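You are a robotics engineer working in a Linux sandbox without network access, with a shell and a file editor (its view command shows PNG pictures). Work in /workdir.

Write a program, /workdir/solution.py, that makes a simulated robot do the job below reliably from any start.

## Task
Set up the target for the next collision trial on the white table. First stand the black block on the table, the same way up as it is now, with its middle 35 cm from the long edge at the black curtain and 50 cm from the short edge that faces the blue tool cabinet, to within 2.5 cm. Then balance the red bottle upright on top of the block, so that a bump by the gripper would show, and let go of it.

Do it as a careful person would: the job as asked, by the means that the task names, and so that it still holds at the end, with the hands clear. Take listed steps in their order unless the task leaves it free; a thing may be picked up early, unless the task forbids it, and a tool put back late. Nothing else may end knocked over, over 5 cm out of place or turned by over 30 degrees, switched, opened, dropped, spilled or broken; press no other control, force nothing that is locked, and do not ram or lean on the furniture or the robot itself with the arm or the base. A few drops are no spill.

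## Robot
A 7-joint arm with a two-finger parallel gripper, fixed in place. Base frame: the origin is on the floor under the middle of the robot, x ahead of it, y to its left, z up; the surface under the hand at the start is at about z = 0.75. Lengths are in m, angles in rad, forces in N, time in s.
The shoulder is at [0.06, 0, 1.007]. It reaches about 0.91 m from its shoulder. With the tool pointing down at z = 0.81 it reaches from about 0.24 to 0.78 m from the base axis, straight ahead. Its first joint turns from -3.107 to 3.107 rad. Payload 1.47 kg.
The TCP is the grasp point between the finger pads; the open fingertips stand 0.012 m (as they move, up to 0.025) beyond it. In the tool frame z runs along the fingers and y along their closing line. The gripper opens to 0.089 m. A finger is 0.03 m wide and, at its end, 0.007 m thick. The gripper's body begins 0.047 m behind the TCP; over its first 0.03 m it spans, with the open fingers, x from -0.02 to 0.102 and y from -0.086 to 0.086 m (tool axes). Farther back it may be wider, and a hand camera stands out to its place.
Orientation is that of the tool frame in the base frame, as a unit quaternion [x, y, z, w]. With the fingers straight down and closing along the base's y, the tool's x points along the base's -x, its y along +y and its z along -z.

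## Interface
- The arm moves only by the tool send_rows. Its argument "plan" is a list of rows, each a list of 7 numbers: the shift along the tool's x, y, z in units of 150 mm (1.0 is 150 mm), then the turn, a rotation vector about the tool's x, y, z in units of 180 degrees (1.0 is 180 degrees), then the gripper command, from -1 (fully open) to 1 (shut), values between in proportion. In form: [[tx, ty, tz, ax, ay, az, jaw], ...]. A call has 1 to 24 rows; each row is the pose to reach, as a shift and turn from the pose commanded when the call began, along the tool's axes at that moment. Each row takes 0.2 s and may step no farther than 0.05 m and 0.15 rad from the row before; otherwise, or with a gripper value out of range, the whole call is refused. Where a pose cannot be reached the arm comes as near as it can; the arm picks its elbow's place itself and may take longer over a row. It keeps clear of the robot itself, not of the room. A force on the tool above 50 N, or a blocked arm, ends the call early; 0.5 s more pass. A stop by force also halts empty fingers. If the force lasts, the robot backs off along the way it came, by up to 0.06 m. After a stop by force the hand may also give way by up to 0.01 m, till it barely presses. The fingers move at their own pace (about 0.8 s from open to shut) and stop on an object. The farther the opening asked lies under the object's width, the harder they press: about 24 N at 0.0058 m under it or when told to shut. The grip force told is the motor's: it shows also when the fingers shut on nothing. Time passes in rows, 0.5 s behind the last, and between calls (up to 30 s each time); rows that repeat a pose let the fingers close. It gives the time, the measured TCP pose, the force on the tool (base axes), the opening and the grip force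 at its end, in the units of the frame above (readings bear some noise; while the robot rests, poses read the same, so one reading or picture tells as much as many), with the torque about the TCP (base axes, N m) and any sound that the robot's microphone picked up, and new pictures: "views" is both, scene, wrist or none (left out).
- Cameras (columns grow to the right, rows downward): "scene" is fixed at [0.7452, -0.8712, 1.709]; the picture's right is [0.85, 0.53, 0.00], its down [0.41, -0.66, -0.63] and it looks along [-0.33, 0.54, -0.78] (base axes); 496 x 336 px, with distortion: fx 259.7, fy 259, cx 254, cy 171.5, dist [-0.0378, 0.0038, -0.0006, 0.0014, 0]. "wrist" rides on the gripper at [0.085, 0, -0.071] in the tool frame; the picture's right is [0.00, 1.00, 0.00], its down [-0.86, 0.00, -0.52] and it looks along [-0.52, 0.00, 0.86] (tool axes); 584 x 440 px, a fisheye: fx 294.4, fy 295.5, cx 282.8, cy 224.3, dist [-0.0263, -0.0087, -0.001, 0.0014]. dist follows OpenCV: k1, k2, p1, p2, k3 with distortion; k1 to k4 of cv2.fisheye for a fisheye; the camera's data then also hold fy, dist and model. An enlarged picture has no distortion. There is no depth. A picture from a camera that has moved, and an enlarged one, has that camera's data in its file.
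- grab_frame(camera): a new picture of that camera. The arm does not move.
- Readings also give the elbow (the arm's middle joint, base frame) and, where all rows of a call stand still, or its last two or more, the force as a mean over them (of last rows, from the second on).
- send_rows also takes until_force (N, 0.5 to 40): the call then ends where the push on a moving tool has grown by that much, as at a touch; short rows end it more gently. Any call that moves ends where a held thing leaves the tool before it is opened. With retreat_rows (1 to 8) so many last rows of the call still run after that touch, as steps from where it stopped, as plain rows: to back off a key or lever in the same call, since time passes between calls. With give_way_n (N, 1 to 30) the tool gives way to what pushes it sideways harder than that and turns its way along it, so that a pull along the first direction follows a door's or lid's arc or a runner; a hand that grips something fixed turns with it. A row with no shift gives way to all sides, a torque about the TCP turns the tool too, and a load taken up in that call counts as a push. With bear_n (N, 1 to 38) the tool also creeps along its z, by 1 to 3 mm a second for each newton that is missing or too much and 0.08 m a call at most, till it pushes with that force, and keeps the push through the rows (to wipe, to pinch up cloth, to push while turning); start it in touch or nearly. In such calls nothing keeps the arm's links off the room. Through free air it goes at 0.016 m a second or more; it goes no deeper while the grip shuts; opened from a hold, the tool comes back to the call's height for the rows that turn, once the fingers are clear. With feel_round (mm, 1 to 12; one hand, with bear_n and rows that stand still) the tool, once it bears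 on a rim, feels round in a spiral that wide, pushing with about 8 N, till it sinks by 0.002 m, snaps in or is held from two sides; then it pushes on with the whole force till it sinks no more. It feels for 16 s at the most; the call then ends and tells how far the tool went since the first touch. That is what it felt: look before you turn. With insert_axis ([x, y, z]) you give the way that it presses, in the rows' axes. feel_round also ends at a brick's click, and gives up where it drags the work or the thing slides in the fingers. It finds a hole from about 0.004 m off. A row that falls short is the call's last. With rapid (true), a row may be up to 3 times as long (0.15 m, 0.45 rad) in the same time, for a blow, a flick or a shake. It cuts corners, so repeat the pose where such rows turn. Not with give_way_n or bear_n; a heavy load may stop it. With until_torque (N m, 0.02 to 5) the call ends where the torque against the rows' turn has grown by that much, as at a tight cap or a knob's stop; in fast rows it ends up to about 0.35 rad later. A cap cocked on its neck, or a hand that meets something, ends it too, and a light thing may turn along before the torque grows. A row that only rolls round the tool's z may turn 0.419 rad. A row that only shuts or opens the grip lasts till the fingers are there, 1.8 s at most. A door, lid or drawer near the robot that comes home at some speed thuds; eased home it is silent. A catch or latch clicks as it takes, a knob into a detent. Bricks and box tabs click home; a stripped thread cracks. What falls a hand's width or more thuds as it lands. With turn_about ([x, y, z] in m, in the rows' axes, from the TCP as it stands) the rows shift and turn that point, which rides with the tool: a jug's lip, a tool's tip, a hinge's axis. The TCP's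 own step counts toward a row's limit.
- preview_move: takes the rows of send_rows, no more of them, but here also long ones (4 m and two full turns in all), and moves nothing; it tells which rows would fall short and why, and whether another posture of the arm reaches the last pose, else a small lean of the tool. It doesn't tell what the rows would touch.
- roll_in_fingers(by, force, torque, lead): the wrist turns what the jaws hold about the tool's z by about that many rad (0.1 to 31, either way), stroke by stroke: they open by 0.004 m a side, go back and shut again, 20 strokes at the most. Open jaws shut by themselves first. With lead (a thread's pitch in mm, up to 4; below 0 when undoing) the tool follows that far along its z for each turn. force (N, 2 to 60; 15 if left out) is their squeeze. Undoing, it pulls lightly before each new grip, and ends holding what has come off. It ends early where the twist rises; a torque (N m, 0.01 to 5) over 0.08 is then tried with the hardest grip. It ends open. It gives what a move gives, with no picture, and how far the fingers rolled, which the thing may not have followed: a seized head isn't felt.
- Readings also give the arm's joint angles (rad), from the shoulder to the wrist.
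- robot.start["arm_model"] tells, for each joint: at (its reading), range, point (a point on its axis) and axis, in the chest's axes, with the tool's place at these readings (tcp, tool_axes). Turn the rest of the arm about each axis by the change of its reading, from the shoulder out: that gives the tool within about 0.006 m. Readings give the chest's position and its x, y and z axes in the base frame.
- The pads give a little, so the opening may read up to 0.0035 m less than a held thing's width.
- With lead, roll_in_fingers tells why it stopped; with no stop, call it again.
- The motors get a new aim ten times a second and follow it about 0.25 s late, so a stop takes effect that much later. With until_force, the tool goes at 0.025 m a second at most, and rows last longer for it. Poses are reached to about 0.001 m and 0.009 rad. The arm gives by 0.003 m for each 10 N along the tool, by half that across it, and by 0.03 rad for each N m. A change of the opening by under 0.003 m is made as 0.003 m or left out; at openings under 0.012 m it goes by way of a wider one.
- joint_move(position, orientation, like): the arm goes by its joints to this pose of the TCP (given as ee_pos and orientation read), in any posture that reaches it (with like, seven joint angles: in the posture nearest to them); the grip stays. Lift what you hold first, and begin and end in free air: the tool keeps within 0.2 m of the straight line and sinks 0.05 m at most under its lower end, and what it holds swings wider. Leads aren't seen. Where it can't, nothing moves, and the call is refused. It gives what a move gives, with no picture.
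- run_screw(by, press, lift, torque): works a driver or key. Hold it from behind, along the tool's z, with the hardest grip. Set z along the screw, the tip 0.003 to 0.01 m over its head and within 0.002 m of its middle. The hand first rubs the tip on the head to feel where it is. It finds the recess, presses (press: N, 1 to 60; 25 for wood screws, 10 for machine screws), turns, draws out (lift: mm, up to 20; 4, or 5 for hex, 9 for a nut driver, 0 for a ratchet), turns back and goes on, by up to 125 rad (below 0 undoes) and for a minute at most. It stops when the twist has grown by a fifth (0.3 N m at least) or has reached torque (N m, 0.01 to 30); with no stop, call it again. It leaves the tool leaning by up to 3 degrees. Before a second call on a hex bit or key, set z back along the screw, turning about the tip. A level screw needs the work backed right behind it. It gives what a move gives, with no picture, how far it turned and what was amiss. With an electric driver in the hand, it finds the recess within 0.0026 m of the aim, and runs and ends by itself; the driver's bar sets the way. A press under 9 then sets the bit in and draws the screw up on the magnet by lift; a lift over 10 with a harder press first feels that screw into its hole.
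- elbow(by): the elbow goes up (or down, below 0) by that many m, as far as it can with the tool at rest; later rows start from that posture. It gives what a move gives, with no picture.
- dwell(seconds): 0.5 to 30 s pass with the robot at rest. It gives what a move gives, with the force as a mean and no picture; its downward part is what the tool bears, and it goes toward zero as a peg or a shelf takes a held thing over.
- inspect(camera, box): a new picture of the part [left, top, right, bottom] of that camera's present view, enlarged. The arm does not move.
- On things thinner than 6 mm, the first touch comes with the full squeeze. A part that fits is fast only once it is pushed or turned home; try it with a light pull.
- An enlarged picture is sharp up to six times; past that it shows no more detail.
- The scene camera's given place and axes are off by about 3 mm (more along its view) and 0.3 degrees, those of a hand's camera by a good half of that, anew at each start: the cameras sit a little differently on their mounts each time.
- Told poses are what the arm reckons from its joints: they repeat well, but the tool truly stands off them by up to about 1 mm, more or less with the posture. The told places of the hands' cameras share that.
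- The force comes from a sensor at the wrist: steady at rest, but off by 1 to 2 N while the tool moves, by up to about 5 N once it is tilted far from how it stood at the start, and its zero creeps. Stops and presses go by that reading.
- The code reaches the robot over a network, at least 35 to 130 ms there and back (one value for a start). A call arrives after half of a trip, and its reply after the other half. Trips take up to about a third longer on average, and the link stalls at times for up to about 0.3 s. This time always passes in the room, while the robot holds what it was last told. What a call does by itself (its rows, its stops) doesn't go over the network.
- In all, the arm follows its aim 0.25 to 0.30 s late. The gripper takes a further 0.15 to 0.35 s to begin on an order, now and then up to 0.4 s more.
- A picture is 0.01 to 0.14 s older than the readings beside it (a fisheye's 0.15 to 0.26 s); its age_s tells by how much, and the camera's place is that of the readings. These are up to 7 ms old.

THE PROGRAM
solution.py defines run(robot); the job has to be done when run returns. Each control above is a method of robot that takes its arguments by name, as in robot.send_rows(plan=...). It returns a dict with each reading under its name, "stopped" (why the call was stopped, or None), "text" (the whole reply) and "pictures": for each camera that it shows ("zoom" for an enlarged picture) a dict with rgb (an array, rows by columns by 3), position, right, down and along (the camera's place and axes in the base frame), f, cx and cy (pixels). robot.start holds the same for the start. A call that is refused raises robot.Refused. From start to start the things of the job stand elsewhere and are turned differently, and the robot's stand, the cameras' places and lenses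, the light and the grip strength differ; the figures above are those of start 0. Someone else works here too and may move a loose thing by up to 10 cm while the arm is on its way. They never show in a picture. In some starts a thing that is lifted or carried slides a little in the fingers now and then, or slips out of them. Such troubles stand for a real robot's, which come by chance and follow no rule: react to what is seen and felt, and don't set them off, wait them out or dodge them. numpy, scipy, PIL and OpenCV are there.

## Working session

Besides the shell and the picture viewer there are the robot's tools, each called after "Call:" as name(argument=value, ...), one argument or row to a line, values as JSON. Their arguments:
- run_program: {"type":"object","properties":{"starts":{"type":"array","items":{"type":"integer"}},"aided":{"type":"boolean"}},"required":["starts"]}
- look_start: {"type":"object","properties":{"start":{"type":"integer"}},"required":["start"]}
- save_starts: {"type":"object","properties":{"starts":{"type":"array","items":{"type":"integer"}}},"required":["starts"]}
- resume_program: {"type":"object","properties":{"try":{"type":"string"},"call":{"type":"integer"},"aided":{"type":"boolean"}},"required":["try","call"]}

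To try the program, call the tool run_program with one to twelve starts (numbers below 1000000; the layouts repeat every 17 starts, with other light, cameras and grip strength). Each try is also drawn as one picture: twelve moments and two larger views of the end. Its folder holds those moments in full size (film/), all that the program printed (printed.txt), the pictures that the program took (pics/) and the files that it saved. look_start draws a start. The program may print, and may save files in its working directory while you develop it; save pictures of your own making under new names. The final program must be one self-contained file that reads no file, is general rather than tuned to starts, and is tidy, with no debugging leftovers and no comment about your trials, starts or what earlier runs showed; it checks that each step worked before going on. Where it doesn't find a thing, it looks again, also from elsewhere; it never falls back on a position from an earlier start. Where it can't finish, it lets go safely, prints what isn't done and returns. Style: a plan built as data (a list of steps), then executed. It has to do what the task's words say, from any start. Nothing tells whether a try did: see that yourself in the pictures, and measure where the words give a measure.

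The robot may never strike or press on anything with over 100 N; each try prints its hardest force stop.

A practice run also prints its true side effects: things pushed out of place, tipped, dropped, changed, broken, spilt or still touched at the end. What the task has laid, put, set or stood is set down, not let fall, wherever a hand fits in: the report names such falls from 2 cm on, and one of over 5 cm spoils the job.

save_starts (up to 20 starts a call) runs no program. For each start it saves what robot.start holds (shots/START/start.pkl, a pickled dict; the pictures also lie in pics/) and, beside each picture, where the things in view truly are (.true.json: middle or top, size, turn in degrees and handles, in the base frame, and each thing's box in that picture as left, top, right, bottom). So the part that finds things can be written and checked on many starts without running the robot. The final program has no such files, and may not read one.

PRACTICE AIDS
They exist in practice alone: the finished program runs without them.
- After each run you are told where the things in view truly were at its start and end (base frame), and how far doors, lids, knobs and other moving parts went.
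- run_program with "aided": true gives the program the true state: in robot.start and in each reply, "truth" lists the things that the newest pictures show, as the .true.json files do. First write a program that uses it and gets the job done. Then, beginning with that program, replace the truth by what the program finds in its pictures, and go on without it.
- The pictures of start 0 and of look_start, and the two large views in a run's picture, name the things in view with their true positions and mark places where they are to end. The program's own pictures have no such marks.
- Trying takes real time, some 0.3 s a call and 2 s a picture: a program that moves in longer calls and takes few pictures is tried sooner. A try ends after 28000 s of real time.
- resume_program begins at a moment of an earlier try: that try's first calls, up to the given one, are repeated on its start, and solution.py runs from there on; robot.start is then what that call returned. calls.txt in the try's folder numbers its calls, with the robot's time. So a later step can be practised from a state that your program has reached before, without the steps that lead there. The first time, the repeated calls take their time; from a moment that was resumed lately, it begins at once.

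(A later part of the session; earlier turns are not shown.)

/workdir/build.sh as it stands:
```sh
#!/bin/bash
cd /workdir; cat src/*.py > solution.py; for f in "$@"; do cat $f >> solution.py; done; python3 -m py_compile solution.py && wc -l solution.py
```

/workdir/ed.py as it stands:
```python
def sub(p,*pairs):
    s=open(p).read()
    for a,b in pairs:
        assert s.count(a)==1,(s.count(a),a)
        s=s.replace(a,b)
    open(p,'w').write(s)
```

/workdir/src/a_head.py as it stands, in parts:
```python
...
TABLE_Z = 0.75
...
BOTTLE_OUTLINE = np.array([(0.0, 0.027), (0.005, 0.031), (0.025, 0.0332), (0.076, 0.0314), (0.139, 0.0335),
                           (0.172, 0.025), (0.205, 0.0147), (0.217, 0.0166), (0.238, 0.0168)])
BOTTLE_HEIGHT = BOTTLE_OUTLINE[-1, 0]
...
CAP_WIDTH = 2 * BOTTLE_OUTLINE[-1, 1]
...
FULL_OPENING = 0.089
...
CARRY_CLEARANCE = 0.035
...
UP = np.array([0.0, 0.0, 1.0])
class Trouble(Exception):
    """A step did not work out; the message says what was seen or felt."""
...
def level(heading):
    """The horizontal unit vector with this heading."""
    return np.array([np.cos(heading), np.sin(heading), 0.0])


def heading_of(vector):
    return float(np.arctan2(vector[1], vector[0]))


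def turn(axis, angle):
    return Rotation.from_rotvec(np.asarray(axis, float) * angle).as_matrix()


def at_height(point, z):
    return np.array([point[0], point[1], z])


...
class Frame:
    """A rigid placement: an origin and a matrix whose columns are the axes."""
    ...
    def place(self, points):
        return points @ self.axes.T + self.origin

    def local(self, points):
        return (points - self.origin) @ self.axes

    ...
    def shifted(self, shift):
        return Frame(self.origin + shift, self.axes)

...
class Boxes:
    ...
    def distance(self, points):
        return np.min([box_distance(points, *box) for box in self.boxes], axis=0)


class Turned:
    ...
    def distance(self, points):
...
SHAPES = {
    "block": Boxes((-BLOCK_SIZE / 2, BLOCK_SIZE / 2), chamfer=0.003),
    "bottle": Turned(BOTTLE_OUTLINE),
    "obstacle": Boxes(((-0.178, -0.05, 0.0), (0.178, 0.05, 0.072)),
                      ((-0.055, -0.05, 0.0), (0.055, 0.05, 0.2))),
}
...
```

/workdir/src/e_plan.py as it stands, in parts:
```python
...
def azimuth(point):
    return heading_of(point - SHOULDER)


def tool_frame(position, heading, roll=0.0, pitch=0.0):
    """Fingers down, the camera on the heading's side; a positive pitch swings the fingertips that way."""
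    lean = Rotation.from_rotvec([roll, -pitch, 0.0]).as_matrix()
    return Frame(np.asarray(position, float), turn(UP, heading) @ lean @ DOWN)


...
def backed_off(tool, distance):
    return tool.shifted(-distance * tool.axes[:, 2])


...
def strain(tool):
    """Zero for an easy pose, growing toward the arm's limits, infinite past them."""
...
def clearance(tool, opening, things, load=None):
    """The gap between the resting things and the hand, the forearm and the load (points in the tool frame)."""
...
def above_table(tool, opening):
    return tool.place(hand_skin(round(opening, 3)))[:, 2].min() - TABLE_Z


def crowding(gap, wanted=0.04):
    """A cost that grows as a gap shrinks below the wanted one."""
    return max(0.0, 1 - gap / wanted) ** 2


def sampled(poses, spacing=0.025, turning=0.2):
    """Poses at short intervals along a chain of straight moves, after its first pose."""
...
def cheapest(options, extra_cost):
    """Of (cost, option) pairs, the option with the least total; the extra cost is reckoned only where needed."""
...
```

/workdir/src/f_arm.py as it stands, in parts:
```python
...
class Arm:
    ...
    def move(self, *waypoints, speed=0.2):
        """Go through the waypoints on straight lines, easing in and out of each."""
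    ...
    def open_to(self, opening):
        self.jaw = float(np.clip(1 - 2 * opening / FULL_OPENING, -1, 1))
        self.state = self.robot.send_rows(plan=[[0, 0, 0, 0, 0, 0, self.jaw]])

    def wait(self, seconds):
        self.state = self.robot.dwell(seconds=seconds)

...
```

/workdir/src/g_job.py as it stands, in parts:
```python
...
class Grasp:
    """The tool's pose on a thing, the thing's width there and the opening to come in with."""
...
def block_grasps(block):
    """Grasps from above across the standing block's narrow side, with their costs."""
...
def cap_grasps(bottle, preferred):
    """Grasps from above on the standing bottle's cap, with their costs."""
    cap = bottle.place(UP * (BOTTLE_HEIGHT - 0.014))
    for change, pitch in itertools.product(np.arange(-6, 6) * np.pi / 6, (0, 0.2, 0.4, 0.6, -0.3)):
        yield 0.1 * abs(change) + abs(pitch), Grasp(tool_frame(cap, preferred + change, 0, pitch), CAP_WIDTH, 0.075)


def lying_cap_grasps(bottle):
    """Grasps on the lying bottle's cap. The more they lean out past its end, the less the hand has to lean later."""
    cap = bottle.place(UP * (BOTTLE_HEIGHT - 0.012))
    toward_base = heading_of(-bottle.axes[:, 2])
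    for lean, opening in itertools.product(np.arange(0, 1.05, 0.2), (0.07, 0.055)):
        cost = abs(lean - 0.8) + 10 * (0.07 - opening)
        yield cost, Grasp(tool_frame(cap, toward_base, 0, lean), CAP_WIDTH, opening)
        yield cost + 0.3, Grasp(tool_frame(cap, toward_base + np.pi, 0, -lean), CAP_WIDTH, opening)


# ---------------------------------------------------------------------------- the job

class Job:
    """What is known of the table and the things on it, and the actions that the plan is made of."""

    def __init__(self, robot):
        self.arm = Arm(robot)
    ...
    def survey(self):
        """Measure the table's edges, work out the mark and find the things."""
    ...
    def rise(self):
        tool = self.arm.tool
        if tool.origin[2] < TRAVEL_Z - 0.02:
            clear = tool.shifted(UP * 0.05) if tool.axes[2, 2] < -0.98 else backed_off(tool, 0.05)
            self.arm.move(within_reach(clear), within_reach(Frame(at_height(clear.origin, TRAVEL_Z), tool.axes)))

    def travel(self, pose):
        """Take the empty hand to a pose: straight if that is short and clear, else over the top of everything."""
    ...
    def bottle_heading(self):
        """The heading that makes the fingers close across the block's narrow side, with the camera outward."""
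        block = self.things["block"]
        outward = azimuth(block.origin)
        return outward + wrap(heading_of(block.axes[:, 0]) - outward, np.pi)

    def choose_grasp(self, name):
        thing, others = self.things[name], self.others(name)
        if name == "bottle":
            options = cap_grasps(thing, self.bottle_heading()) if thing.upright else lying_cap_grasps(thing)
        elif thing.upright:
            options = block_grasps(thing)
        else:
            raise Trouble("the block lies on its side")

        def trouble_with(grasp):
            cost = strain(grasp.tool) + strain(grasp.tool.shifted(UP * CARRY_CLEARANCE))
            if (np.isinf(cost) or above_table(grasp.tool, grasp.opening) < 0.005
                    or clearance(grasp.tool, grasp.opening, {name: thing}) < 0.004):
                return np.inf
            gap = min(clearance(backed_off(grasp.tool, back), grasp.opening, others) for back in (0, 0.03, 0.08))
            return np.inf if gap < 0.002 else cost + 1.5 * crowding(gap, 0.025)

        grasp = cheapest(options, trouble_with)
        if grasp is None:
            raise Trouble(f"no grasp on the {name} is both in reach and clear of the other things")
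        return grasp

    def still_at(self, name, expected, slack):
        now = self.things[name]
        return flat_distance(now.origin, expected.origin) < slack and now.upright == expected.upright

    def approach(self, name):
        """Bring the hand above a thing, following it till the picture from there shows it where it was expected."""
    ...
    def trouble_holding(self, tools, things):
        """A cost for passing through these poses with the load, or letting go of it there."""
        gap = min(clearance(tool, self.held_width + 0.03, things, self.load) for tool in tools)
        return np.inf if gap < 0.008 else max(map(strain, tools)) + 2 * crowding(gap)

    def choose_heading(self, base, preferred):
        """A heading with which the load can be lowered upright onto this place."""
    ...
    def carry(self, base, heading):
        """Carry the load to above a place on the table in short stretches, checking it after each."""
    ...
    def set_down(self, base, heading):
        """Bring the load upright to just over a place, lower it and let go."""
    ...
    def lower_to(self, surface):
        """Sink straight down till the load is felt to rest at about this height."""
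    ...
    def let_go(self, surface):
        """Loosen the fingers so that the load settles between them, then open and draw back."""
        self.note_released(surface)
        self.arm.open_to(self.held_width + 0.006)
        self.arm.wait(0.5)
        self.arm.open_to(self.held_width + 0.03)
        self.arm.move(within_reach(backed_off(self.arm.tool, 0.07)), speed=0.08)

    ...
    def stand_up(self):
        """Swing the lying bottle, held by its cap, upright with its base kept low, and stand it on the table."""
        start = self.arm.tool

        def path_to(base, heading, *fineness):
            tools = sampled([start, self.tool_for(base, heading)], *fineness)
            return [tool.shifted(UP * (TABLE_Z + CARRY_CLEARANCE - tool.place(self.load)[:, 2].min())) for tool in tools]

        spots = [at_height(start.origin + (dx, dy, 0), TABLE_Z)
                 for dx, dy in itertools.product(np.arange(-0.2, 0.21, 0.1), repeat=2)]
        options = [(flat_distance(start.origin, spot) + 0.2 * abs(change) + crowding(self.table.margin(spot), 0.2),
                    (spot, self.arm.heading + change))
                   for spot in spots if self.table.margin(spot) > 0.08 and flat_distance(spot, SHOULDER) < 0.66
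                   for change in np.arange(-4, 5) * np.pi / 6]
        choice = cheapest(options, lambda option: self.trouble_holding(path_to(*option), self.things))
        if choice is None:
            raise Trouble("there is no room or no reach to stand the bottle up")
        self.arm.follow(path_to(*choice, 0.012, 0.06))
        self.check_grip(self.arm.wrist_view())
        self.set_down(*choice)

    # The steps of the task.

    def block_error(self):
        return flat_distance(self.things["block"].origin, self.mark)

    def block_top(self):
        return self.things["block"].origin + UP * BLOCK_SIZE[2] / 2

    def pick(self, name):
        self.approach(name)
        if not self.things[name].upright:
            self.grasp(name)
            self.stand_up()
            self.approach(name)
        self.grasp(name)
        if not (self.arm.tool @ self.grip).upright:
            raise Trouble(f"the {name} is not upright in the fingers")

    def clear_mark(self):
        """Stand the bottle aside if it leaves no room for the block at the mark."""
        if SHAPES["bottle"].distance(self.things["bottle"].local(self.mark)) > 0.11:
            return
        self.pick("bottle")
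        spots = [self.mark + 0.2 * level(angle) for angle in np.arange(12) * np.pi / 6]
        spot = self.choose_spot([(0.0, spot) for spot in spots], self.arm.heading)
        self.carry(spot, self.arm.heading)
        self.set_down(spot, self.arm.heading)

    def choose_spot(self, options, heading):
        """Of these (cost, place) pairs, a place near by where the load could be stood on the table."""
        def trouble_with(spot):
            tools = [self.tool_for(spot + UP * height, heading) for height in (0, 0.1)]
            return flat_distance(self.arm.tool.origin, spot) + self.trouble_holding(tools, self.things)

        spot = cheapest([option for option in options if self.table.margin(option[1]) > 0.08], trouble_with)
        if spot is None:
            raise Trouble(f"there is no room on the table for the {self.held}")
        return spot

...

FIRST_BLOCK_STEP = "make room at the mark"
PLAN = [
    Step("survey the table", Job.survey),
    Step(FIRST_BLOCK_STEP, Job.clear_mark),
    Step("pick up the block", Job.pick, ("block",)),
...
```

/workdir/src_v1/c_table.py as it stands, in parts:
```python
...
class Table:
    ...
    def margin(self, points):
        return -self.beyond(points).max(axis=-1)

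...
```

```bash
cd /workdir; python3 - <<'E'
from ed import sub
s=open('src/g_job.py').read()
a=s.index("def lying_cap_grasps"); b=s.index("# ---------------------------------------------------------------------------- the job")
s=s[:a]+'''def lying_grasps(bottle):
    """Grasps on the lying bottle, best on its cap. The more they lean past the cap, the less the hand leans later."""
    toward_base = heading_of(-bottle.axes[:, 2])
    for (penalty, station), lean, play in itertools.product(((0.0, BOTTLE_HEIGHT - 0.012), (1.0, 0.139), (1.5, 0.09)),
                                                            np.arange(0, 1.05, 0.2), (0.036, 0.022)):
        point, width = bottle.place(UP * station), 2 * np.interp(station, *BOTTLE_OUTLINE.T)
        cost, opening = penalty + abs(lean - 0.8) + 10 * (0.036 - play), min(width + play, FULL_OPENING)
        yield cost + 0.3, Grasp(tool_frame(point, toward_base + np.pi, 0, -lean), width, opening)
        if penalty == 0:
            yield cost, Grasp(tool_frame(point, toward_base, 0, lean), width, opening)


'''+s[b:]
s=s.replace("lying_cap_grasps(thing)","lying_grasps(thing)")
open('src/g_job.py','w').write(s)
sub('src/g_job.py',
('''        gap = min(clearance(tool, self.held_width + 0.03, things, self.load) for tool in tools)
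''','''        opening = min(self.held_width + 0.03, FULL_OPENING)
        gap = min(min(clearance(tool, opening, things, self.load), above_table(tool, opening)) for tool in tools)
'''),
("Swing the lying bottle, held by its cap, upright with its base kept low, and stand it on the table.","Swing the lying bottle upright, keeping its base low, and stand it on the table."),
)
E
cat > hook_topple.py <<'E'

def DEVHOOK(robot, log):
    """carry the bottle to the mark and tip it over there"""
    job=Job(robot); job.survey()
    b=job.things['bottle'].origin
    key=lambda x,y: abs(b[0]-x)<0.02 and abs(b[1]-y)<0.02
    rel={(0.35,0.34):0,(0.52,0.01):30,(0.32,0.56):-35,(0.54,0.38):95,(0.66,-0.04):-150,(0.45,0.49):150,(0.40,0.24):None,(0.32,0.28):70}
    rel=[v for k,v in rel.items() if key(*k)][0]
    job.pick('bottle'); h=job.choose_heading(job.mark,azimuth(job.mark)); job.carry(job.mark,h); job.set_down(job.mark,h)
    b=job.mark
    if rel is not None:
        a=azimuth(b)+np.radians(rel)
        p0=tool_frame(b+UP*0.235-level(a)*0.05,azimuth(b)); p1=p0.shifted(level(a)*0.11)
        log.write(f'TOPPLE rel outward {rel}\n')
        job.rise(); job.arm.open_to(0.0); job.travel(p0); job.arm.move(p1,speed=0.08); job.arm.wait(3)
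    job.rise(); job.arm.open_to(FULL_OPENING)
E
./build.sh devtail.py hook_topple.py
```

```text
1441 solution.py
```

Call:
run_program(
  starts=[0,2,6,7,9,13,11,12],
  aided=true,
)

```text
start 0: the program ran to its end; ended at 278 s after 185 calls; force stops 0; side effects: none; picture: runs/011_start0/film.png
truly, at the start (base frame, m): block middle [0.362, -0.383, 0.788], turned 92.0 degrees; white table top [0.485, -0.05, 0.75], turned 90.0 degrees; drink bottle middle [0.347, 0.341, 0.867], turned -174.0 degrees; cardboard obstacle middle [0.331, -0.012, 0.85], turned 92.0 degrees
truly, at the end (base frame, m): block middle [0.551, 0.051, 0.788], turned 92.0 degrees; white table top [0.485, -0.05, 0.75], turned 90.0 degrees; drink bottle middle [0.552, 0.05, 0.943], turned 146.0 degrees; drink bottle cap middle [0.552, 0.05, 1.053], turned 146.0 degrees; cardboard flap middle [0.329, 0.111, 0.814], turned to -0.0 degrees (shut 0.0, open 150.0); cardboard obstacle middle [0.331, -0.012, 0.85], turned 92.0 degrees
truly, parts that move: cardboard flap turns from 0 (shut) to 150 (open) degrees: -0 at the start, -0 to -0 on the way, -0 at the end; depth camera turns from 5 (shut) to -20 (open) degrees: 5 at the start, 5 to 5 on the way, 5 at the end
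[182.6] Could not pick up the block: the block has slid 26 mm in the fingers.
[278.2] Done: the block stands 2 mm from its mark, the bottle 1 mm from the block's middle.

start 2: the program ran to its end; ended at 134 s after 89 calls; force stops 0; side effects: none; picture: runs/011_start2/film.png
truly, at the start (base frame, m): block middle [0.082, -0.41, 0.788], turned 47.0 degrees; white table top [0.414, -0.414, 0.75], turned 45.0 degrees; drink bottle middle [0.518, 0.011, 0.867], turned 96.0 degrees; cardboard obstacle middle [0.305, -0.206, 0.85], turned 46.0 degrees; cardboard flap middle [0.39, -0.118, 0.814], turned to -0.0 degrees (shut 0.0, open 150.0); drink bottle cap middle [0.518, 0.011, 0.978], turned 96.0 degrees
truly, at the end (base frame, m): block middle [0.081, -0.41, 0.788], turned 47.0 degrees; white table top [0.414, -0.414, 0.75], turned 45.0 degrees; drink bottle middle [0.468, -0.482, 0.867], turned 129.0 degrees; drink bottle cap middle [0.468, -0.482, 0.978], turned 129.0 degrees; cardboard obstacle middle [0.305, -0.206, 0.85], turned 46.0 degrees; cardboard flap middle [0.39, -0.118, 0.814], turned to -0.0 degrees (shut 0.0, open 150.0)
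truly, parts that move: cardboard flap turns from 0 (shut) to 150 (open) degrees: -0 at the start, -0 to -0 on the way, -0 at the end; depth camera turns from 5 (shut) to -20 (open) degrees: 5 at the start, 5 to 5 on the way, 5 at the end
[125.3] Could not make room at the mark: the move ended early (stopped in row 7: the arm was blocked; the commanded pose is now the measured one).
[128.2] Could not free the hand: the move ended early (stopped in row 3: the arm was blocked; the commanded pose is now the measured one).
[131.0] Could not free the hand: the move ended early (stopped in row 3: the arm was blocked; the commanded pose is now the measured one).
[133.7] Could not free the hand: the move ended early (stopped in row 4: the arm was blocked; the commanded pose is now the measured one).
[133.7] Not done: make room at the mark; pick up the block; stand the block on its mark; check the block; pick up the bottle; bring the bottle to the block; balance the bottle on the block; check the target.

start 6: the program ran to its end; ended at 332 s after 215 calls; force stops 0; side effects: none; picture: runs/011_start6/film.png
truly, at the start (base frame, m): block middle [0.424, -0.466, 0.788], turned 92.0 degrees; white table top [0.535, 0.0, 0.75], turned 90.0 degrees; drink bottle middle [0.315, 0.556, 0.867], turned -41.0 degrees; cardboard obstacle middle [0.381, 0.105, 0.85], turned 92.0 degrees
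truly, at the end (base frame, m): block middle [0.643, -0.229, 0.788], turned 90.0 degrees; white table top [0.535, 0.0, 0.75], turned 90.0 degrees; drink bottle middle [0.608, -0.1, 0.867], turned -20.0 degrees; drink bottle cap middle [0.608, -0.1, 0.978], turned -20.0 degrees; cardboard obstacle middle [0.381, 0.105, 0.85], turned 92.0 degrees
truly, parts that move: cardboard flap turns from 0 (shut) to 150 (open) degrees: -0 at the start, -0 to -0 on the way, -0 at the end; depth camera turns from 5 (shut) to -20 (open) degrees: 5 at the start, 5 to 5 on the way, 5 at the end
[207.9] Could not stand the block on its mark: there is no clear way to carry the block.
[235.6] Could not stand the block on its mark: there is no clear way to carry the block.
[263.0] Could not stand the block on its mark: there is no clear way to carry the block.
[290.4] Could not stand the block on its mark: there is no clear way to carry the block.
[318.2] Could not stand the block on its mark: there is no clear way to carry the block.
[331.7] Not done: make room at the mark; pick up the block; stand the block on its mark; check the block; pick up the bottle; bring the bottle to the block; balance the bottle on the block; check the target.

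start 7: the program ran to its end; ended at 234 s after 155 calls; force stops 0; side effects: none; picture: runs/011_start7/film.png
truly, at the start (base frame, m): block middle [0.506, -0.368, 0.788], turned 92.0 degrees; white table top [0.485, 0.0, 0.75], turned 90.0 degrees; drink bottle middle [0.536, 0.382, 0.867], turned -93.0 degrees; cardboard obstacle middle [0.364, 0.074, 0.85], turned 91.0 degrees; cardboard flap middle [0.362, 0.197, 0.814], turned to -0.0 degrees (shut 0.0, open 150.0)
truly, at the end (base frame, m): block middle [0.553, 0.104, 0.788], turned 92.0 degrees; white table top [0.485, 0.0, 0.75], turned 90.0 degrees; drink bottle middle [0.553, 0.106, 0.943], turned -108.0 degrees; drink bottle cap middle [0.553, 0.106, 1.053], turned -108.0 degrees; cardboard obstacle middle [0.364, 0.074, 0.85], turned 91.0 degrees; cardboard flap middle [0.362, 0.197, 0.814], turned to -0.0 degrees (shut 0.0, open 150.0)
truly, parts that move: cardboard flap turns from 0 (shut) to 150 (open) degrees: -0 at the start, -0 to -0 on the way, -0 at the end; depth camera turns from 5 (shut) to -20 (open) degrees: 5 at the start, 5 to 5 on the way, 5 at the end
[233.7] Done: the block stands 2 mm from its mark, the bottle 1 mm from the block's middle.

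start 9: the program ran to its end; ended at 260 s after 176 calls; force stops 0; side effects: none; picture: runs/011_start9/film.png
truly, at the start (base frame, m): block middle [0.063, -0.38, 0.788], turned 47.0 degrees; white table top [0.378, -0.378, 0.75], turned 45.0 degrees; drink bottle middle [0.659, -0.043, 0.867], turned 114.0 degrees; cardboard obstacle middle [0.39, -0.149, 0.85], turned 46.0 degrees
truly, at the end (base frame, m): block middle [0.498, -0.355, 0.788], turned 47.0 degrees; white table top [0.378, -0.378, 0.75], turned 45.0 degrees; drink bottle middle [0.496, -0.36, 0.943], turned 64.0 degrees; drink bottle cap middle [0.496, -0.36, 1.053], turned 64.0 degrees; cardboard obstacle middle [0.39, -0.149, 0.85], turned 46.0 degrees
truly, parts that move: cardboard flap turns from 0 (shut) to 150 (open) degrees: -0 at the start, -0 to -0 on the way, -0 at the end; depth camera turns from 5 (shut) to -20 (open) degrees: 5 at the start, 5 to 5 on the way, 5 at the end; right table drawer slides from 0 (shut) to 330 (open) mm: 0 at the start, 0 to 0 on the way, 0 at the end
[175.9] Could not stand the block on its mark: the move ended early (stopped in row 5: the held thing left the tool; the commanded pose is now the measured one).
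[260.0] Done: the block stands 3 mm from its mark, the bottle 3 mm from the block's middle.

start 13: the program ran to its end; ended at 236 s after 161 calls; force stops 0; side effects: none; picture: runs/011_start13/film.png
truly, at the start (base frame, m): block middle [0.469, -0.504, 0.788], turned 92.0 degrees; white table top [0.585, 0.0, 0.75], turned 90.0 degrees; drink bottle middle [0.446, 0.488, 0.867], turned -172.0 degrees; cardboard flap middle [0.429, 0.036, 0.814], turned to -0.0 degrees (shut 0.0, open 150.0); cardboard obstacle middle [0.431, -0.087, 0.85], turned 92.0 degrees
truly, at the end (base frame, m): block middle [0.652, 0.103, 0.788], turned 92.0 degrees; white table top [0.585, 0.0, 0.75], turned 90.0 degrees; drink bottle middle [0.652, 0.105, 0.943], turned -110.0 degrees; drink bottle cap middle [0.652, 0.105, 1.053], turned -110.0 degrees; cardboard flap middle [0.429, 0.036, 0.814], turned to -0.0 degrees (shut 0.0, open 150.0); cardboard obstacle middle [0.431, -0.087, 0.85], turned 92.0 degrees
truly, parts that move: cardboard flap turns from 0 (shut) to 150 (open) degrees: -0 at the start, -0 to -0 on the way, -0 at the end; depth camera turns from 5 (shut) to -20 (open) degrees: 5 at the start, 5 to 5 on the way, 5 at the end; right table drawer slides from 0 (shut) to 330 (open) mm: 0 at the start, 0 to 0 on the way, 0 at the end; left table drawer slides from 0 (shut) to 330 (open) mm: 0 at the start, 0 to 0 on the way, 0 at the end
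[236.2] Done: the block stands 3 mm from its mark, the bottle 2 mm from the block's middle.

start 11: the program ran to its end; ended at 260 s after 181 calls; force stops 0; side effects: none; picture: runs/011_start11/film.png
truly, at the start (base frame, m): block middle [0.411, -0.479, 0.788], turned 92.0 degrees; white table top [0.535, 0.0, 0.75], turned 90.0 degrees; drink bottle middle [0.395, 0.241, 0.867], turned 121.0 degrees; cardboard obstacle middle [0.381, -0.102, 0.85], turned 91.0 degrees; cardboard flap middle [0.379, 0.021, 0.814], turned to -0.0 degrees (shut 0.0, open 150.0); drink bottle cap middle [0.395, 0.241, 0.978], turned 121.0 degrees
truly, at the end (base frame, m): block middle [0.411, -0.477, 0.788], turned 92.0 degrees; white table top [0.535, 0.0, 0.75], turned 90.0 degrees; drink bottle middle [0.606, -0.098, 0.867], turned 133.0 degrees; cardboard obstacle middle [0.381, -0.102, 0.85], turned 91.0 degrees; drink bottle cap middle [0.606, -0.098, 0.978], turned 133.0 degrees
truly, parts that move: cardboard flap turns from 0 (shut) to 150 (open) degrees: -0 at the start, -0 to -0 on the way, -0 at the end; depth camera turns from 5 (shut) to -20 (open) degrees: 5 at the start, 5 to 5 on the way, 5 at the end
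[115.2] Could not pick up the block: the block has slid 37 mm in the fingers.
[137.9] Could not stand the block on its mark: there is no clear way to carry the block.
[165.2] Could not stand the block on its mark: there is no clear way to carry the block.
[192.6] Could not stand the block on its mark: there is no clear way to carry the block.
[219.7] Could not stand the block on its mark: there is no clear way to carry the block.
[246.8] Could not stand the block on its mark: there is no clear way to carry the block.
[260.4] Not done: make room at the mark; pick up the block; stand the block on its mark; check the block; pick up the bottle; bring the bottle to the block; balance the bottle on the block; check the target.

start 12: the program ran to its end; ended at 278 s after 198 calls; force stops 0; side effects: none; picture: runs/011_start12/film.png
truly, at the start (base frame, m): block middle [0.251, -0.449, 0.788], turned 92.0 degrees; white table top [0.485, -0.05, 0.75], turned 90.0 degrees; drink bottle middle [0.317, 0.277, 0.867], turned 176.0 degrees; cardboard obstacle middle [0.331, -0.17, 0.85], turned 92.0 degrees; cardboard flap middle [0.329, -0.047, 0.814], turned to -0.0 degrees (shut 0.0, open 150.0)
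truly, at the end (base frame, m): block middle [0.554, 0.051, 0.788], turned 92.0 degrees; white table top [0.485, -0.05, 0.75], turned 90.0 degrees; drink bottle middle [0.555, 0.051, 0.943], turned 174.0 degrees; drink bottle cap middle [0.555, 0.051, 1.053], turned 174.0 degrees; cardboard flap middle [0.329, -0.047, 0.814], turned to -0.0 degrees (shut 0.0, open 150.0)
truly, parts that move: cardboard flap turns from 0 (shut) to 150 (open) degrees: -0 at the start, -0 to -0 on the way, -0 at the end; depth camera turns from 5 (shut) to -20 (open) degrees: 5 at the start, 5 to 5 on the way, 5 at the end
[170.3] Could not stand the block on its mark: the block has slid 35 mm in the fingers.
[198.5] Could not stand the block on its mark: the block has slid 40 mm in the fingers.
[278.0] Done: the block stands 1 mm from its mark, the bottle 3 mm from the block's middle.
```

```bash
cd /workdir; awk '/HOOK DONE/{f=1} f' runs/011_start2/log.txt | grep -v -E 'search|picture' | tail -32 | cut -c1-200; echo; awk '/HOOK DONE/{f=1} f' runs/011_start0/log.txt | grep -v -E 'search|picture' | sed -n 10,48p | cut -c1-170
```

```text
  #63 t93.2 send_rows 3 [0.5377, -0.3105, 1.1492] w0.0889 F[-0.2, 0.2, 0.0] q[-0.6, 0.4, 0.1, 0.9, -0.0, 1.8, -0.5] el1.2489 
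  #64 t96.1 send_rows 11 [0.6382, -0.3741, 0.8925] w0.0889 F[-0.2, 0.2, 0.0] q[-0.6, 0.9, 0.0, 0.9, -0.0, 1.3, -0.5] el1.147 
      refit bottle [0.682, -0.389, 0.784] h-4 tilt90.0 m1.00 s0.83 TRUE [0.682, -0.39, 0.784] tilt89
  #66 t97.2 send_rows 1 [0.638, -0.3742, 0.893] w0.0889 F[0.2, 0.2, -0.2] q[-0.6, 0.9, 0.0, 0.9, -0.0, 1.3, -0.5] el1.1469 
  #67 t98.9 send_rows 5 [0.6447, -0.3815, 0.8535] w0.0889 F[-0.4, 0.5, 0.2] q[-0.6, 1.0, 0.0, 0.9, -0.0, 1.3, -0.5] el1.1279 
      refit bottle [0.683, -0.389, 0.784] h-3 tilt90.0 m0.99 s0.77 TRUE [0.682, -0.39, 0.784] tilt89
  #69 t100.4 send_rows 3 [0.6534, -0.3863, 0.8382] w0.0889 F[-0.2, -0.2, 0.1] q[-0.6, 1.1, 0.0, 0.8, -0.0, 1.3, -0.5] el1.103 
  #70 t103.2 send_rows 11 [0.6544, -0.3876, 0.7846] w0.0889 F[-0.1, -0.1, 0.3] q[-0.6, 1.1, 0.0, 0.8, -0.0, 1.2, -0.5] el1.087 
      refit bottle [0.687, -0.389, 0.784] h-4 tilt90.0 m0.99 s0.75 TRUE [0.682, -0.39, 0.784] tilt89
  #72 t105.3 send_rows 1 [0.6542, -0.3874, 0.7843] w0.0671 F[0.2, 0.0, 0.0] q[-0.6, 1.1, 0.0, 0.8, -0.0, 1.2, -0.5] el1.087 
  #73 t107.1 send_rows 6 [0.6544, -0.3873, 0.8193] w0.0671 F[0.2, -0.1, -0.5] q[-0.6, 1.1, 0.0, 0.8, -0.0, 1.3, -0.5] el1.097 
      refit_held bottle [0.682, -0.389, 0.82] h178 tilt90.1 m1.00 s0.71 TRUE [0.682, -0.389, 0.819] tilt89
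  #75 t111.9 send_rows 18 [0.5524, -0.4393, 0.8685] w0.066 F[-0.7, 0.2, -0.5] q[-1.5, 0.7, 0.7, 1.8, 0.6, 0.6, -1.7] el1.2049 
  #76 t116.1 send_rows 18 [0.4547, -0.4869, 0.8762] w0.066 F[-0.6, 0.6, -1.3] q[-1.9, 1.2, 0.9, 1.4, 0.7, 1.2, -2.2] el1.0692 
      refit_held bottle [0.455, -0.486, 0.906] h26 tilt10.9 m0.99 s0.65 TRUE [0.458, -0.485, 0.902] tilt5
  #78 t118.1 send_rows 6 [0.4595, -0.4857, 0.8474] w0.066 F[-0.7, 0.8, -1.5] q[-1.8, 1.5, 0.9, 1.3, 0.7, 1.3, -2.2] el1.0099 
  #79 t119.7 send_rows 16 [0.4591, -0.4859, 0.8437] w0.066 F[-0.9, 0.9, 0.1] q[-1.8, 1.5, 0.9, 1.3, 0.7, 1.3, -2.2] el1.008 stopped in row 5: the force on the tool changed by as much as was asked; the
  #80 t120.9 send_rows 1 [0.4591, -0.4859, 0.8437] w0.0699 F[-0.9, 0.7, -1.1] q[-1.8, 1.5, 0.9, 1.3, 0.7, 1.3, -2.2] el1.008 
  #81 t122.0 dwell 0 [0.4591, -0.4858, 0.8437] w0.0699 F[-0.9, 0.7, -0.9] q[-1.8, 1.5, 0.9, 1.3, 0.7, 1.3, -2.2] el1.008 
  #82 t123.4 send_rows 1 [0.4592, -0.4858, 0.8437] w0.0889 F[-0.9, 0.5, -0.9] q[-1.8, 1.5, 0.9, 1.3, 0.7, 1.3, -2.2] el1.008 
  #83 t125.3 send_rows 8 [0.4079, -0.5118, 0.8345] w0.0889 F[-0.9, 0.6, -1.2] q[-1.9, 1.5, 0.9, 1.2, 0.7, 1.5, -2.2] el0.995 the wrist leant on something, up to 21 N stops so far: 1 stopped in row 7: 
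>> Could not make room at the mark: the move ended early (stopped in row 7: the arm was blocked; the commanded pose is now the measured one).
  #84 t126.9 dwell 0 [0.4079, -0.5117, 0.8345] w0.0889 F[-1.0, 0.7, -1.3] q[-1.9, 1.5, 0.9, 1.2, 0.7, 1.5, -2.2] el0.9952 the wrist leant on something, up to 5 N stops so far: 1
  #85 t128.2 send_rows 7 [0.4044, -0.5116, 0.8366] w0.0889 F[-1.0, 0.7, -1.1] q[-1.9, 1.5, 0.9, 1.1, 0.7, 1.5, -2.2] el0.9942 the wrist leant on something, up to 19 N stops so far: 2 stopped in row 3:
>> Could not free the hand: the move ended early (stopped in row 3: the arm was blocked; the commanded pose is now the measured one).
  #86 t129.8 dwell 0 [0.4044, -0.5116, 0.8365] w0.0889 F[-0.8, 0.6, -1.2] q[-1.9, 1.5, 0.9, 1.1, 0.7, 1.5, -2.2] el0.9942 the wrist leant on something, up to 5 N stops so far: 2
  #87 t131.0 send_rows 7 [0.3963, -0.5157, 0.8361] w0.0889 F[-0.9, 0.7, -1.1] q[-1.9, 1.5, 0.9, 1.1, 0.7, 1.5, -2.2] el0.9931 the wrist leant on something, up to 16 N stops so far: 3 stopped in row 3:
>> Could not free the hand: the move ended early (stopped in row 3: the arm was blocked; the commanded pose is now the measured one).
  #88 t132.5 dwell 0 [0.3964, -0.5152, 0.8361] w0.0889 F[-0.5, 1.0, -1.3] q[-1.9, 1.5, 0.9, 1.1, 0.7, 1.5, -2.2] el0.9931 the wrist leant on something, up to 6 N stops so far: 3
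  #89 t133.7 send_rows 7 [0.3907, -0.5142, 0.8377] w0.0889 F[-0.6, 0.8, -1.4] q[-1.9, 1.5, 0.9, 1.1, 0.7, 1.5, -2.2] el0.9918 the wrist leant on something, up to 28 N stops so far: 4 stopped in row 4:
>> Could not free the hand: the move ended early (stopped in row 4: the arm was blocked; the commanded pose is now the measured one).
>> Not done: make room at the mark; pick up the block; stand the block on its mark; check the block; pick up the bottle; bring the bottle to the block; balance the bottle on the block; check the targe

  #59 t87.2 send_rows 3 [0.6293, 0.0371, 1.1497] w0.0889 F[0.0, 0.1, 0.0] q[0.1, 0.5, 0.0, 0.9, -0.0, 1.8, 0.1] el1.246 
  #60 t89.8 send_rows 10 [0.7194, 0.045, 0.8938] w0.0889 F[-0.1, 0.1, -0.1] q[0.1, 0.7, 0.0, 1.2, -0.0, 1.2, 0.1] el1.1882 
      refit bottle [0.697, 0.044, 0.784] h1 tilt90.0 m0.99 s0.98 TRUE [0.693, 0.045, 0.784] tilt89
  #62 t91.0 send_rows 1 [0.7194, 0.045, 0.894] w0.0889 F[0.1, 0.1, 0.1] q[0.1, 0.7, 0.0, 1.2, -0.0, 1.2, 0.1] el1.1889 
  #63 t92.6 send_rows 5 [0.7177, 0.0441, 0.8538] w0.0889 F[0.2, 0.2, 0.1] q[0.1, 0.8, 0.0, 1.3, -0.0, 1.1, 0.1] el1.1811 
      refit bottle [0.698, 0.044, 0.784] h1 tilt90.0 m0.99 s0.93 TRUE [0.693, 0.045, 0.784] tilt89
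  #65 t94.2 send_rows 3 [0.7174, 0.0447, 0.838] w0.0889 F[0.0, 0.2, 0.0] q[0.1, 0.8, 0.0, 1.3, -0.0, 1.1, 0.1] el1.176 
  #66 t97.0 send_rows 11 [0.7179, 0.044, 0.7843] w0.0889 F[0.2, -0.1, -0.1] q[0.1, 0.9, 0.0, 1.3, -0.0, 1.0, 0.1] el1.1591 
      refit bottle [0.698, 0.044, 0.784] h0 tilt90.0 m0.96 s0.88 TRUE [0.693, 0.045, 0.784] tilt89
  #68 t99.2 send_rows 1 [0.7183, 0.0439, 0.7836] w0.0679 F[0.1, -0.1, 0.1] q[0.1, 0.9, 0.0, 1.3, -0.0, 1.0, 0.1] el1.158 
  #69 t101.1 send_rows 6 [0.7175, 0.0437, 0.819] w0.0679 F[0.1, 0.3, -0.4] q[0.1, 0.8, 0.0, 1.3, -0.0, 1.0, 0.1] el1.172 
      refit_held bottle [0.697, 0.042, 0.823] h1 tilt89.9 m0.98 s0.83 TRUE [0.693, 0.044, 0.819] tilt89
  #71 t106.9 send_rows 23 [0.7198, 0.0432, 0.9036] w0.0679 F[0.1, 0.3, -0.6] q[0.9, 0.6, -0.9, 1.9, -0.6, 0.2, 1.3] el1.2281 
  #72 t111.9 send_rows 22 [0.7209, 0.0411, 0.9245] w0.0671 F[0.1, 0.2, 0.5] q[1.3, 1.4, -1.3, 1.7, -0.4, 0.7, 2.0] el1.0301 
      refit_held bottle [0.717, 0.045, 0.901] h-59 tilt0.4 m0.98 s0.83 TRUE [0.721, 0.042, 0.9] tilt1
  #74 t113.8 send_rows 5 [0.722, 0.0393, 0.9001] w0.0667 F[0.3, 0.0, 0.3] q[1.3, 1.5, -1.3, 1.6, -0.4, 0.7, 2.0] el1.019 
  #75 t115.2 send_rows 15 [0.7214, 0.0391, 0.8979] w0.0667 F[0.5, 0.0, 1.4] q[1.3, 1.5, -1.3, 1.6, -0.4, 0.7, 2.0] el1.0179 stopped in row 4: the force on the tool change
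  #76 t116.4 send_rows 14 [0.7215, 0.039, 0.8979] w0.0667 F[0.3, 0.0, 1.6] q[1.3, 1.5, -1.3, 1.6, -0.4, 0.7, 2.0] el1.0179 stopped in row 3: the force on the tool changed
  #77 t117.5 send_rows 14 [0.7215, 0.0389, 0.8978] w0.0667 F[0.5, 0.1, 1.7] q[1.3, 1.5, -1.3, 1.6, -0.4, 0.7, 2.0] el1.0179 stopped in row 3: the force on the tool change
  #78 t118.8 send_rows 1 [0.7215, 0.0389, 0.8978] w0.0733 F[0.2, 0.1, 0.8] q[1.3, 1.5, -1.3, 1.6, -0.4, 0.7, 2.0] el1.0179 
  #79 t119.9 dwell 0 [0.7215, 0.0389, 0.8978] w0.0733 F[0.1, -0.1, 0.9] q[1.3, 1.5, -1.3, 1.6, -0.4, 0.7, 2.0] el1.0189 
  #80 t121.1 send_rows 1 [0.7215, 0.0389, 0.8978] w0.0889 F[0.2, 0.0, 0.8] q[1.3, 1.5, -1.3, 1.6, -0.4, 0.7, 2.0] el1.018 
  #81 t123.4 send_rows 8 [0.6857, 0.0996, 0.898] w0.0889 F[0.2, 0.0, 0.7] q[1.4, 1.5, -1.3, 1.7, -0.4, 0.8, 2.0] el1.026 
  #82 t126.9 send_rows 14 [0.6591, 0.1416, 1.1504] w0.0889 F[0.1, 0.1, 0.6] q[1.5, 1.1, -1.5, 1.6, -0.5, 1.0, 1.6] el1.1361 
  #83 t130.2 joint_move 0 [0.6856, 0.0413, 1.15] w0.0889 F[-0.1, 0.1, 0.0] q[0.1, 0.5, -0.0, 0.9, -0.0, 1.5, 0.0] el1.246 
  #84 t131.4 send_rows 3 [0.6858, 0.0418, 1.1504] w0.0889 F[0.1, 0.0, -0.1] q[0.1, 0.5, -0.0, 0.9, 0.0, 1.5, 0.0] el1.2449 
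  #85 t133.1 send_rows 5 [0.6956, 0.0435, 1.0812] w0.0889 F[0.2, -0.1, 0.1] q[0.1, 0.4, -0.0, 1.2, -0.0, 1.3, 0.0] el1.253 
      refit block [0.364, -0.386, 0.788] h3 tilt0.0 m1.00 s0.17 TRUE [0.362, -0.383, 0.788] tilt0
      refit bottle [0.724, 0.036, 0.869] h-60 tilt0.0 m0.98 s0.83 TRUE [0.722, 0.037, 0.867] tilt0
  #87 t134.9 send_rows 1 [0.6956, 0.0435, 1.0813] w0.0749 F[0.0, 0.1, 0.1] q[0.1, 0.4, -0.0, 1.2, -0.0, 1.3, 0.0] el1.253 
  #88 t136.5 send_rows 5 [0.71, 0.0355, 1.0427] w0.0749 F[0.0, 0.2, 0.1] q[0.1, 0.5, -0.0, 1.3, 0.0, 1.2, 0.0] el1.2461 
      refit bottle [0.723, 0.036, 0.869] h-60 tilt0.0 m0.98 s0.85 TRUE [0.722, 0.037, 0.867] tilt0
  #90 t138.0 send_rows 3 [0.713, 0.0363, 1.028] w0.0749 F[0.0, 0.2, -0.3] q[0.1, 0.5, -0.0, 1.3, 0.0, 1.2, 0.0] el1.245 
  #91 t141.0 send_rows 11 [0.723, 0.0355, 0.9738] w0.0749 F[0.0, 0.0, 0.0] q[0.1, 0.5, -0.0, 1.4, 0.0, 1.1, 0.0] el1.2349 
      refit bottle [0.723, 0.036, 0.869] h-60 tilt0.0 m0.98 s0.83 TRUE [0.722, 0.037, 0.867] tilt0
  #93 t143.1 send_rows 1 [0.7231, 0.0355, 0.9742] w0.0331 F[0.0, 0.2, -0.1] q[0.1, 0.5, -0.0, 1.4, 0.0, 1.1, 0.0] el1.2349 
  #94 t145.0 send_rows 6 [0.7229, 0.0357, 1.009] w0.0331 F[0.1, 0.0, -0.6] q[0.1, 0.5, -0.0, 1.3, 0.0, 1.1, 0.0] el1.2369 
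      refit block [0.362, -0.39, 0.788] h5 tilt0.0 m1.00 s0.16 TRUE [0.362, -0.383, 0.788] tilt0
      refit_held bottle [0.723, 0.035, 0.9] h-60 tilt0.1 m0.98 s0.73 TRUE [0.721, 0.036, 0.902] tilt0
```

View /workdir/runs/011_start2/film.png

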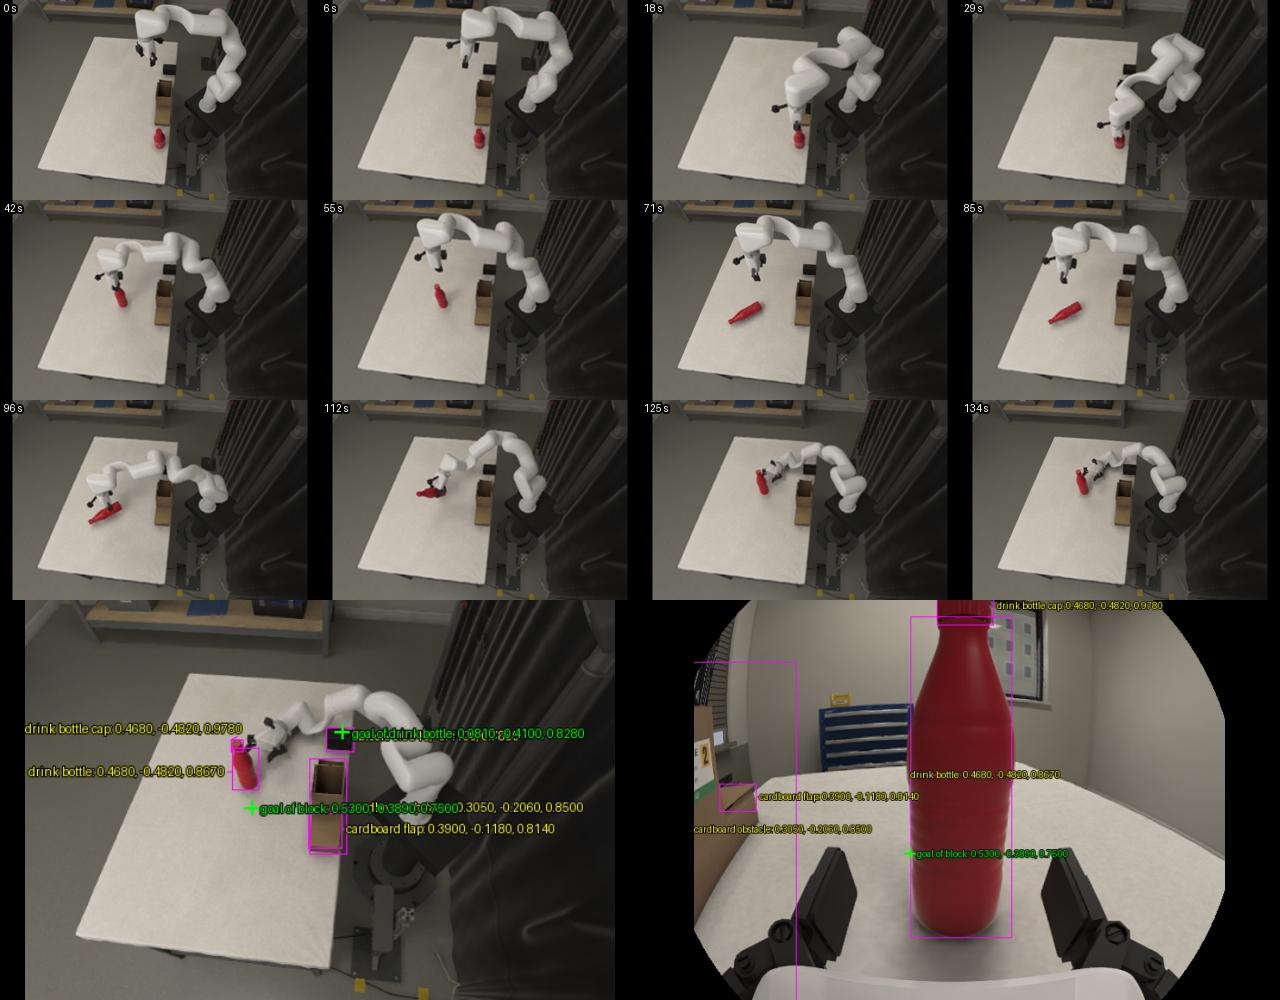

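```bash
cd /workdir; python3 - <<'E'
from ed import sub
s=open('src/g_job.py').read()
a=s.index("def lying_grasps"); b=s.index("# ---------------------------------------------------------------------------- the job")
s=s[:a]+'''def lying_cap_grasps(bottle):
    """Grasps on the lying bottle's cap that lean far out past it, so that the hand stays high once it is upright."""
    cap, toward_base = bottle.place(UP * (BOTTLE_HEIGHT - 0.012)), heading_of(-bottle.axes[:, 2])
    for lean, opening in itertools.product((0.6, 0.8, 1.0), (0.07, 0.055)):
        yield abs(lean - 0.8) + 10 * (0.07 - opening), Grasp(tool_frame(cap, toward_base, 0, lean), CAP_WIDTH, opening)


def lying_body_grasps(bottle):
    """Grasps from above on the lying bottle's body, a last resort where its cap cannot be reached."""
    for station, flip, pitch in itertools.product((0.139, 0.09, 0.03), (0, np.pi), (0, 0.3, 0.6)):
        tool = tool_frame(bottle.place(UP * station), heading_of(bottle.axes[:, 2]) + flip, 0, pitch)
        width = 2 * np.interp(station, *BOTTLE_OUTLINE.T)
        yield 3 + 10 * abs(station - 0.12) + pitch, Grasp(tool, width, FULL_OPENING)


'''+s[b:]
a=s.index("    def choose_grasp"); b=s.index("    def still_at")
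s=s[:a]+'''    def best_grasp(self, name, thing, options):
        """The grasp that best combines its own cost with reach and room for the hand, or None."""
        others = self.others(name)

        def trouble_with(grasp):
            cost = strain(grasp.tool) + strain(grasp.tool.shifted(UP * CARRY_CLEARANCE))
            if (np.isinf(cost) or above_table(grasp.tool, grasp.opening) < 0.005
                    or clearance(grasp.tool, grasp.opening, {name: thing}) < 0.004):
                return np.inf
            gap = min(clearance(backed_off(grasp.tool, back), grasp.opening, others) for back in (0, 0.03, 0.08))
            return np.inf if gap < 0.002 else cost + 1.5 * crowding(gap, 0.025)

        return cheapest(options, trouble_with)

    def choose_grasp(self, name):
        thing = self.things[name]
        if thing.upright:
            options = block_grasps(thing) if name == "block" else cap_grasps(thing, self.bottle_heading())
        elif name == "bottle":
            options = [*lying_cap_grasps(thing), *lying_body_grasps(thing)]
        else:
            raise Trouble("the block lies on its side")
        grasp = self.best_grasp(name, thing, options)
        if grasp is None:
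            raise Trouble(f"no grasp on the {name} is both in reach and clear of the other things")
        return grasp

'''+s[b:]
a=s.index("    def pick(self"); b=s.index("    def choose_spot")
s=s[:a]+'''    def pick(self, name):
        """Pick a thing up upright. A fallen bottle is stood up first, and laid within reach before that."""
        for _ in range(4):
            self.approach(name)
            upright = self.things[name].upright
            self.grasp(name)
            if upright:
                return
            if self.held_width == CAP_WIDTH:
                self.stand_up()
            else:
                self.lay_within_reach()
        raise Trouble(f"the {name} did not come to stand")

    def clear_way(self):
        """Stand the bottle beyond the mark if it is in the block's way."""
        block = at_height(self.things["block"].origin, TABLE_Z)
        if SHAPES["bottle"].distance(self.things["bottle"].local(np.linspace(block, self.mark, 20))).min() > 0.11:
            return
        self.pick("bottle")
        onward, heading = heading_of(self.mark - block), self.arm.heading
        spot = self.choose_spot([(0.4 * abs(angle), self.mark + 0.2 * level(onward + angle))
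                                 for angle in np.arange(-5, 6) * 0.4], heading)
        self.carry(spot, heading)
        self.set_down(spot, heading)

'''+s[b:]
s=s.replace("Job.clear_mark","Job.clear_way").replace('"make room at the mark"','"clear the block\'s way"')
s=s.replace('''    # The steps of the task.
''','''    def lay_within_reach(self):
        """Move and turn the lying bottle, held by its body, and lay it down where its cap can be gripped."""
        start = self.arm.tool

        def trouble_with(tool):
            bottle = (tool @ self.grip).shifted(-UP * CARRY_CLEARANCE)
            grasp = self.best_grasp("bottle", bottle, lying_cap_grasps(bottle))
            if grasp is None or self.table.margin(tool.place(self.load)).min() < 0.08:
                return np.inf
            return 5 * strain(grasp.tool) + self.trouble_holding(sampled([start, tool]), self.things)

        options = [(np.hypot(dx, dy) + 0.1 * abs(change), Frame(start.origin + (dx, dy, 0), turn(UP, change) @ start.axes))
                   for dx, dy in itertools.product(np.arange(-0.2, 0.21, 0.1), repeat=2)
                   for change in np.arange(-4, 5) * np.pi / 6]
        goal = cheapest(options, trouble_with)
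        if goal is None:
            raise Trouble("there is no room to lay the bottle within reach")
        self.arm.move(goal, speed=0.1)
        self.lower_to(TABLE_Z)
        self.let_go(TABLE_Z)

    # The steps of the task.
''')
open('src/g_job.py','w').write(s)
E
./build.sh devtail.py hook_topple.py
```

```text
1476 solution.py
```

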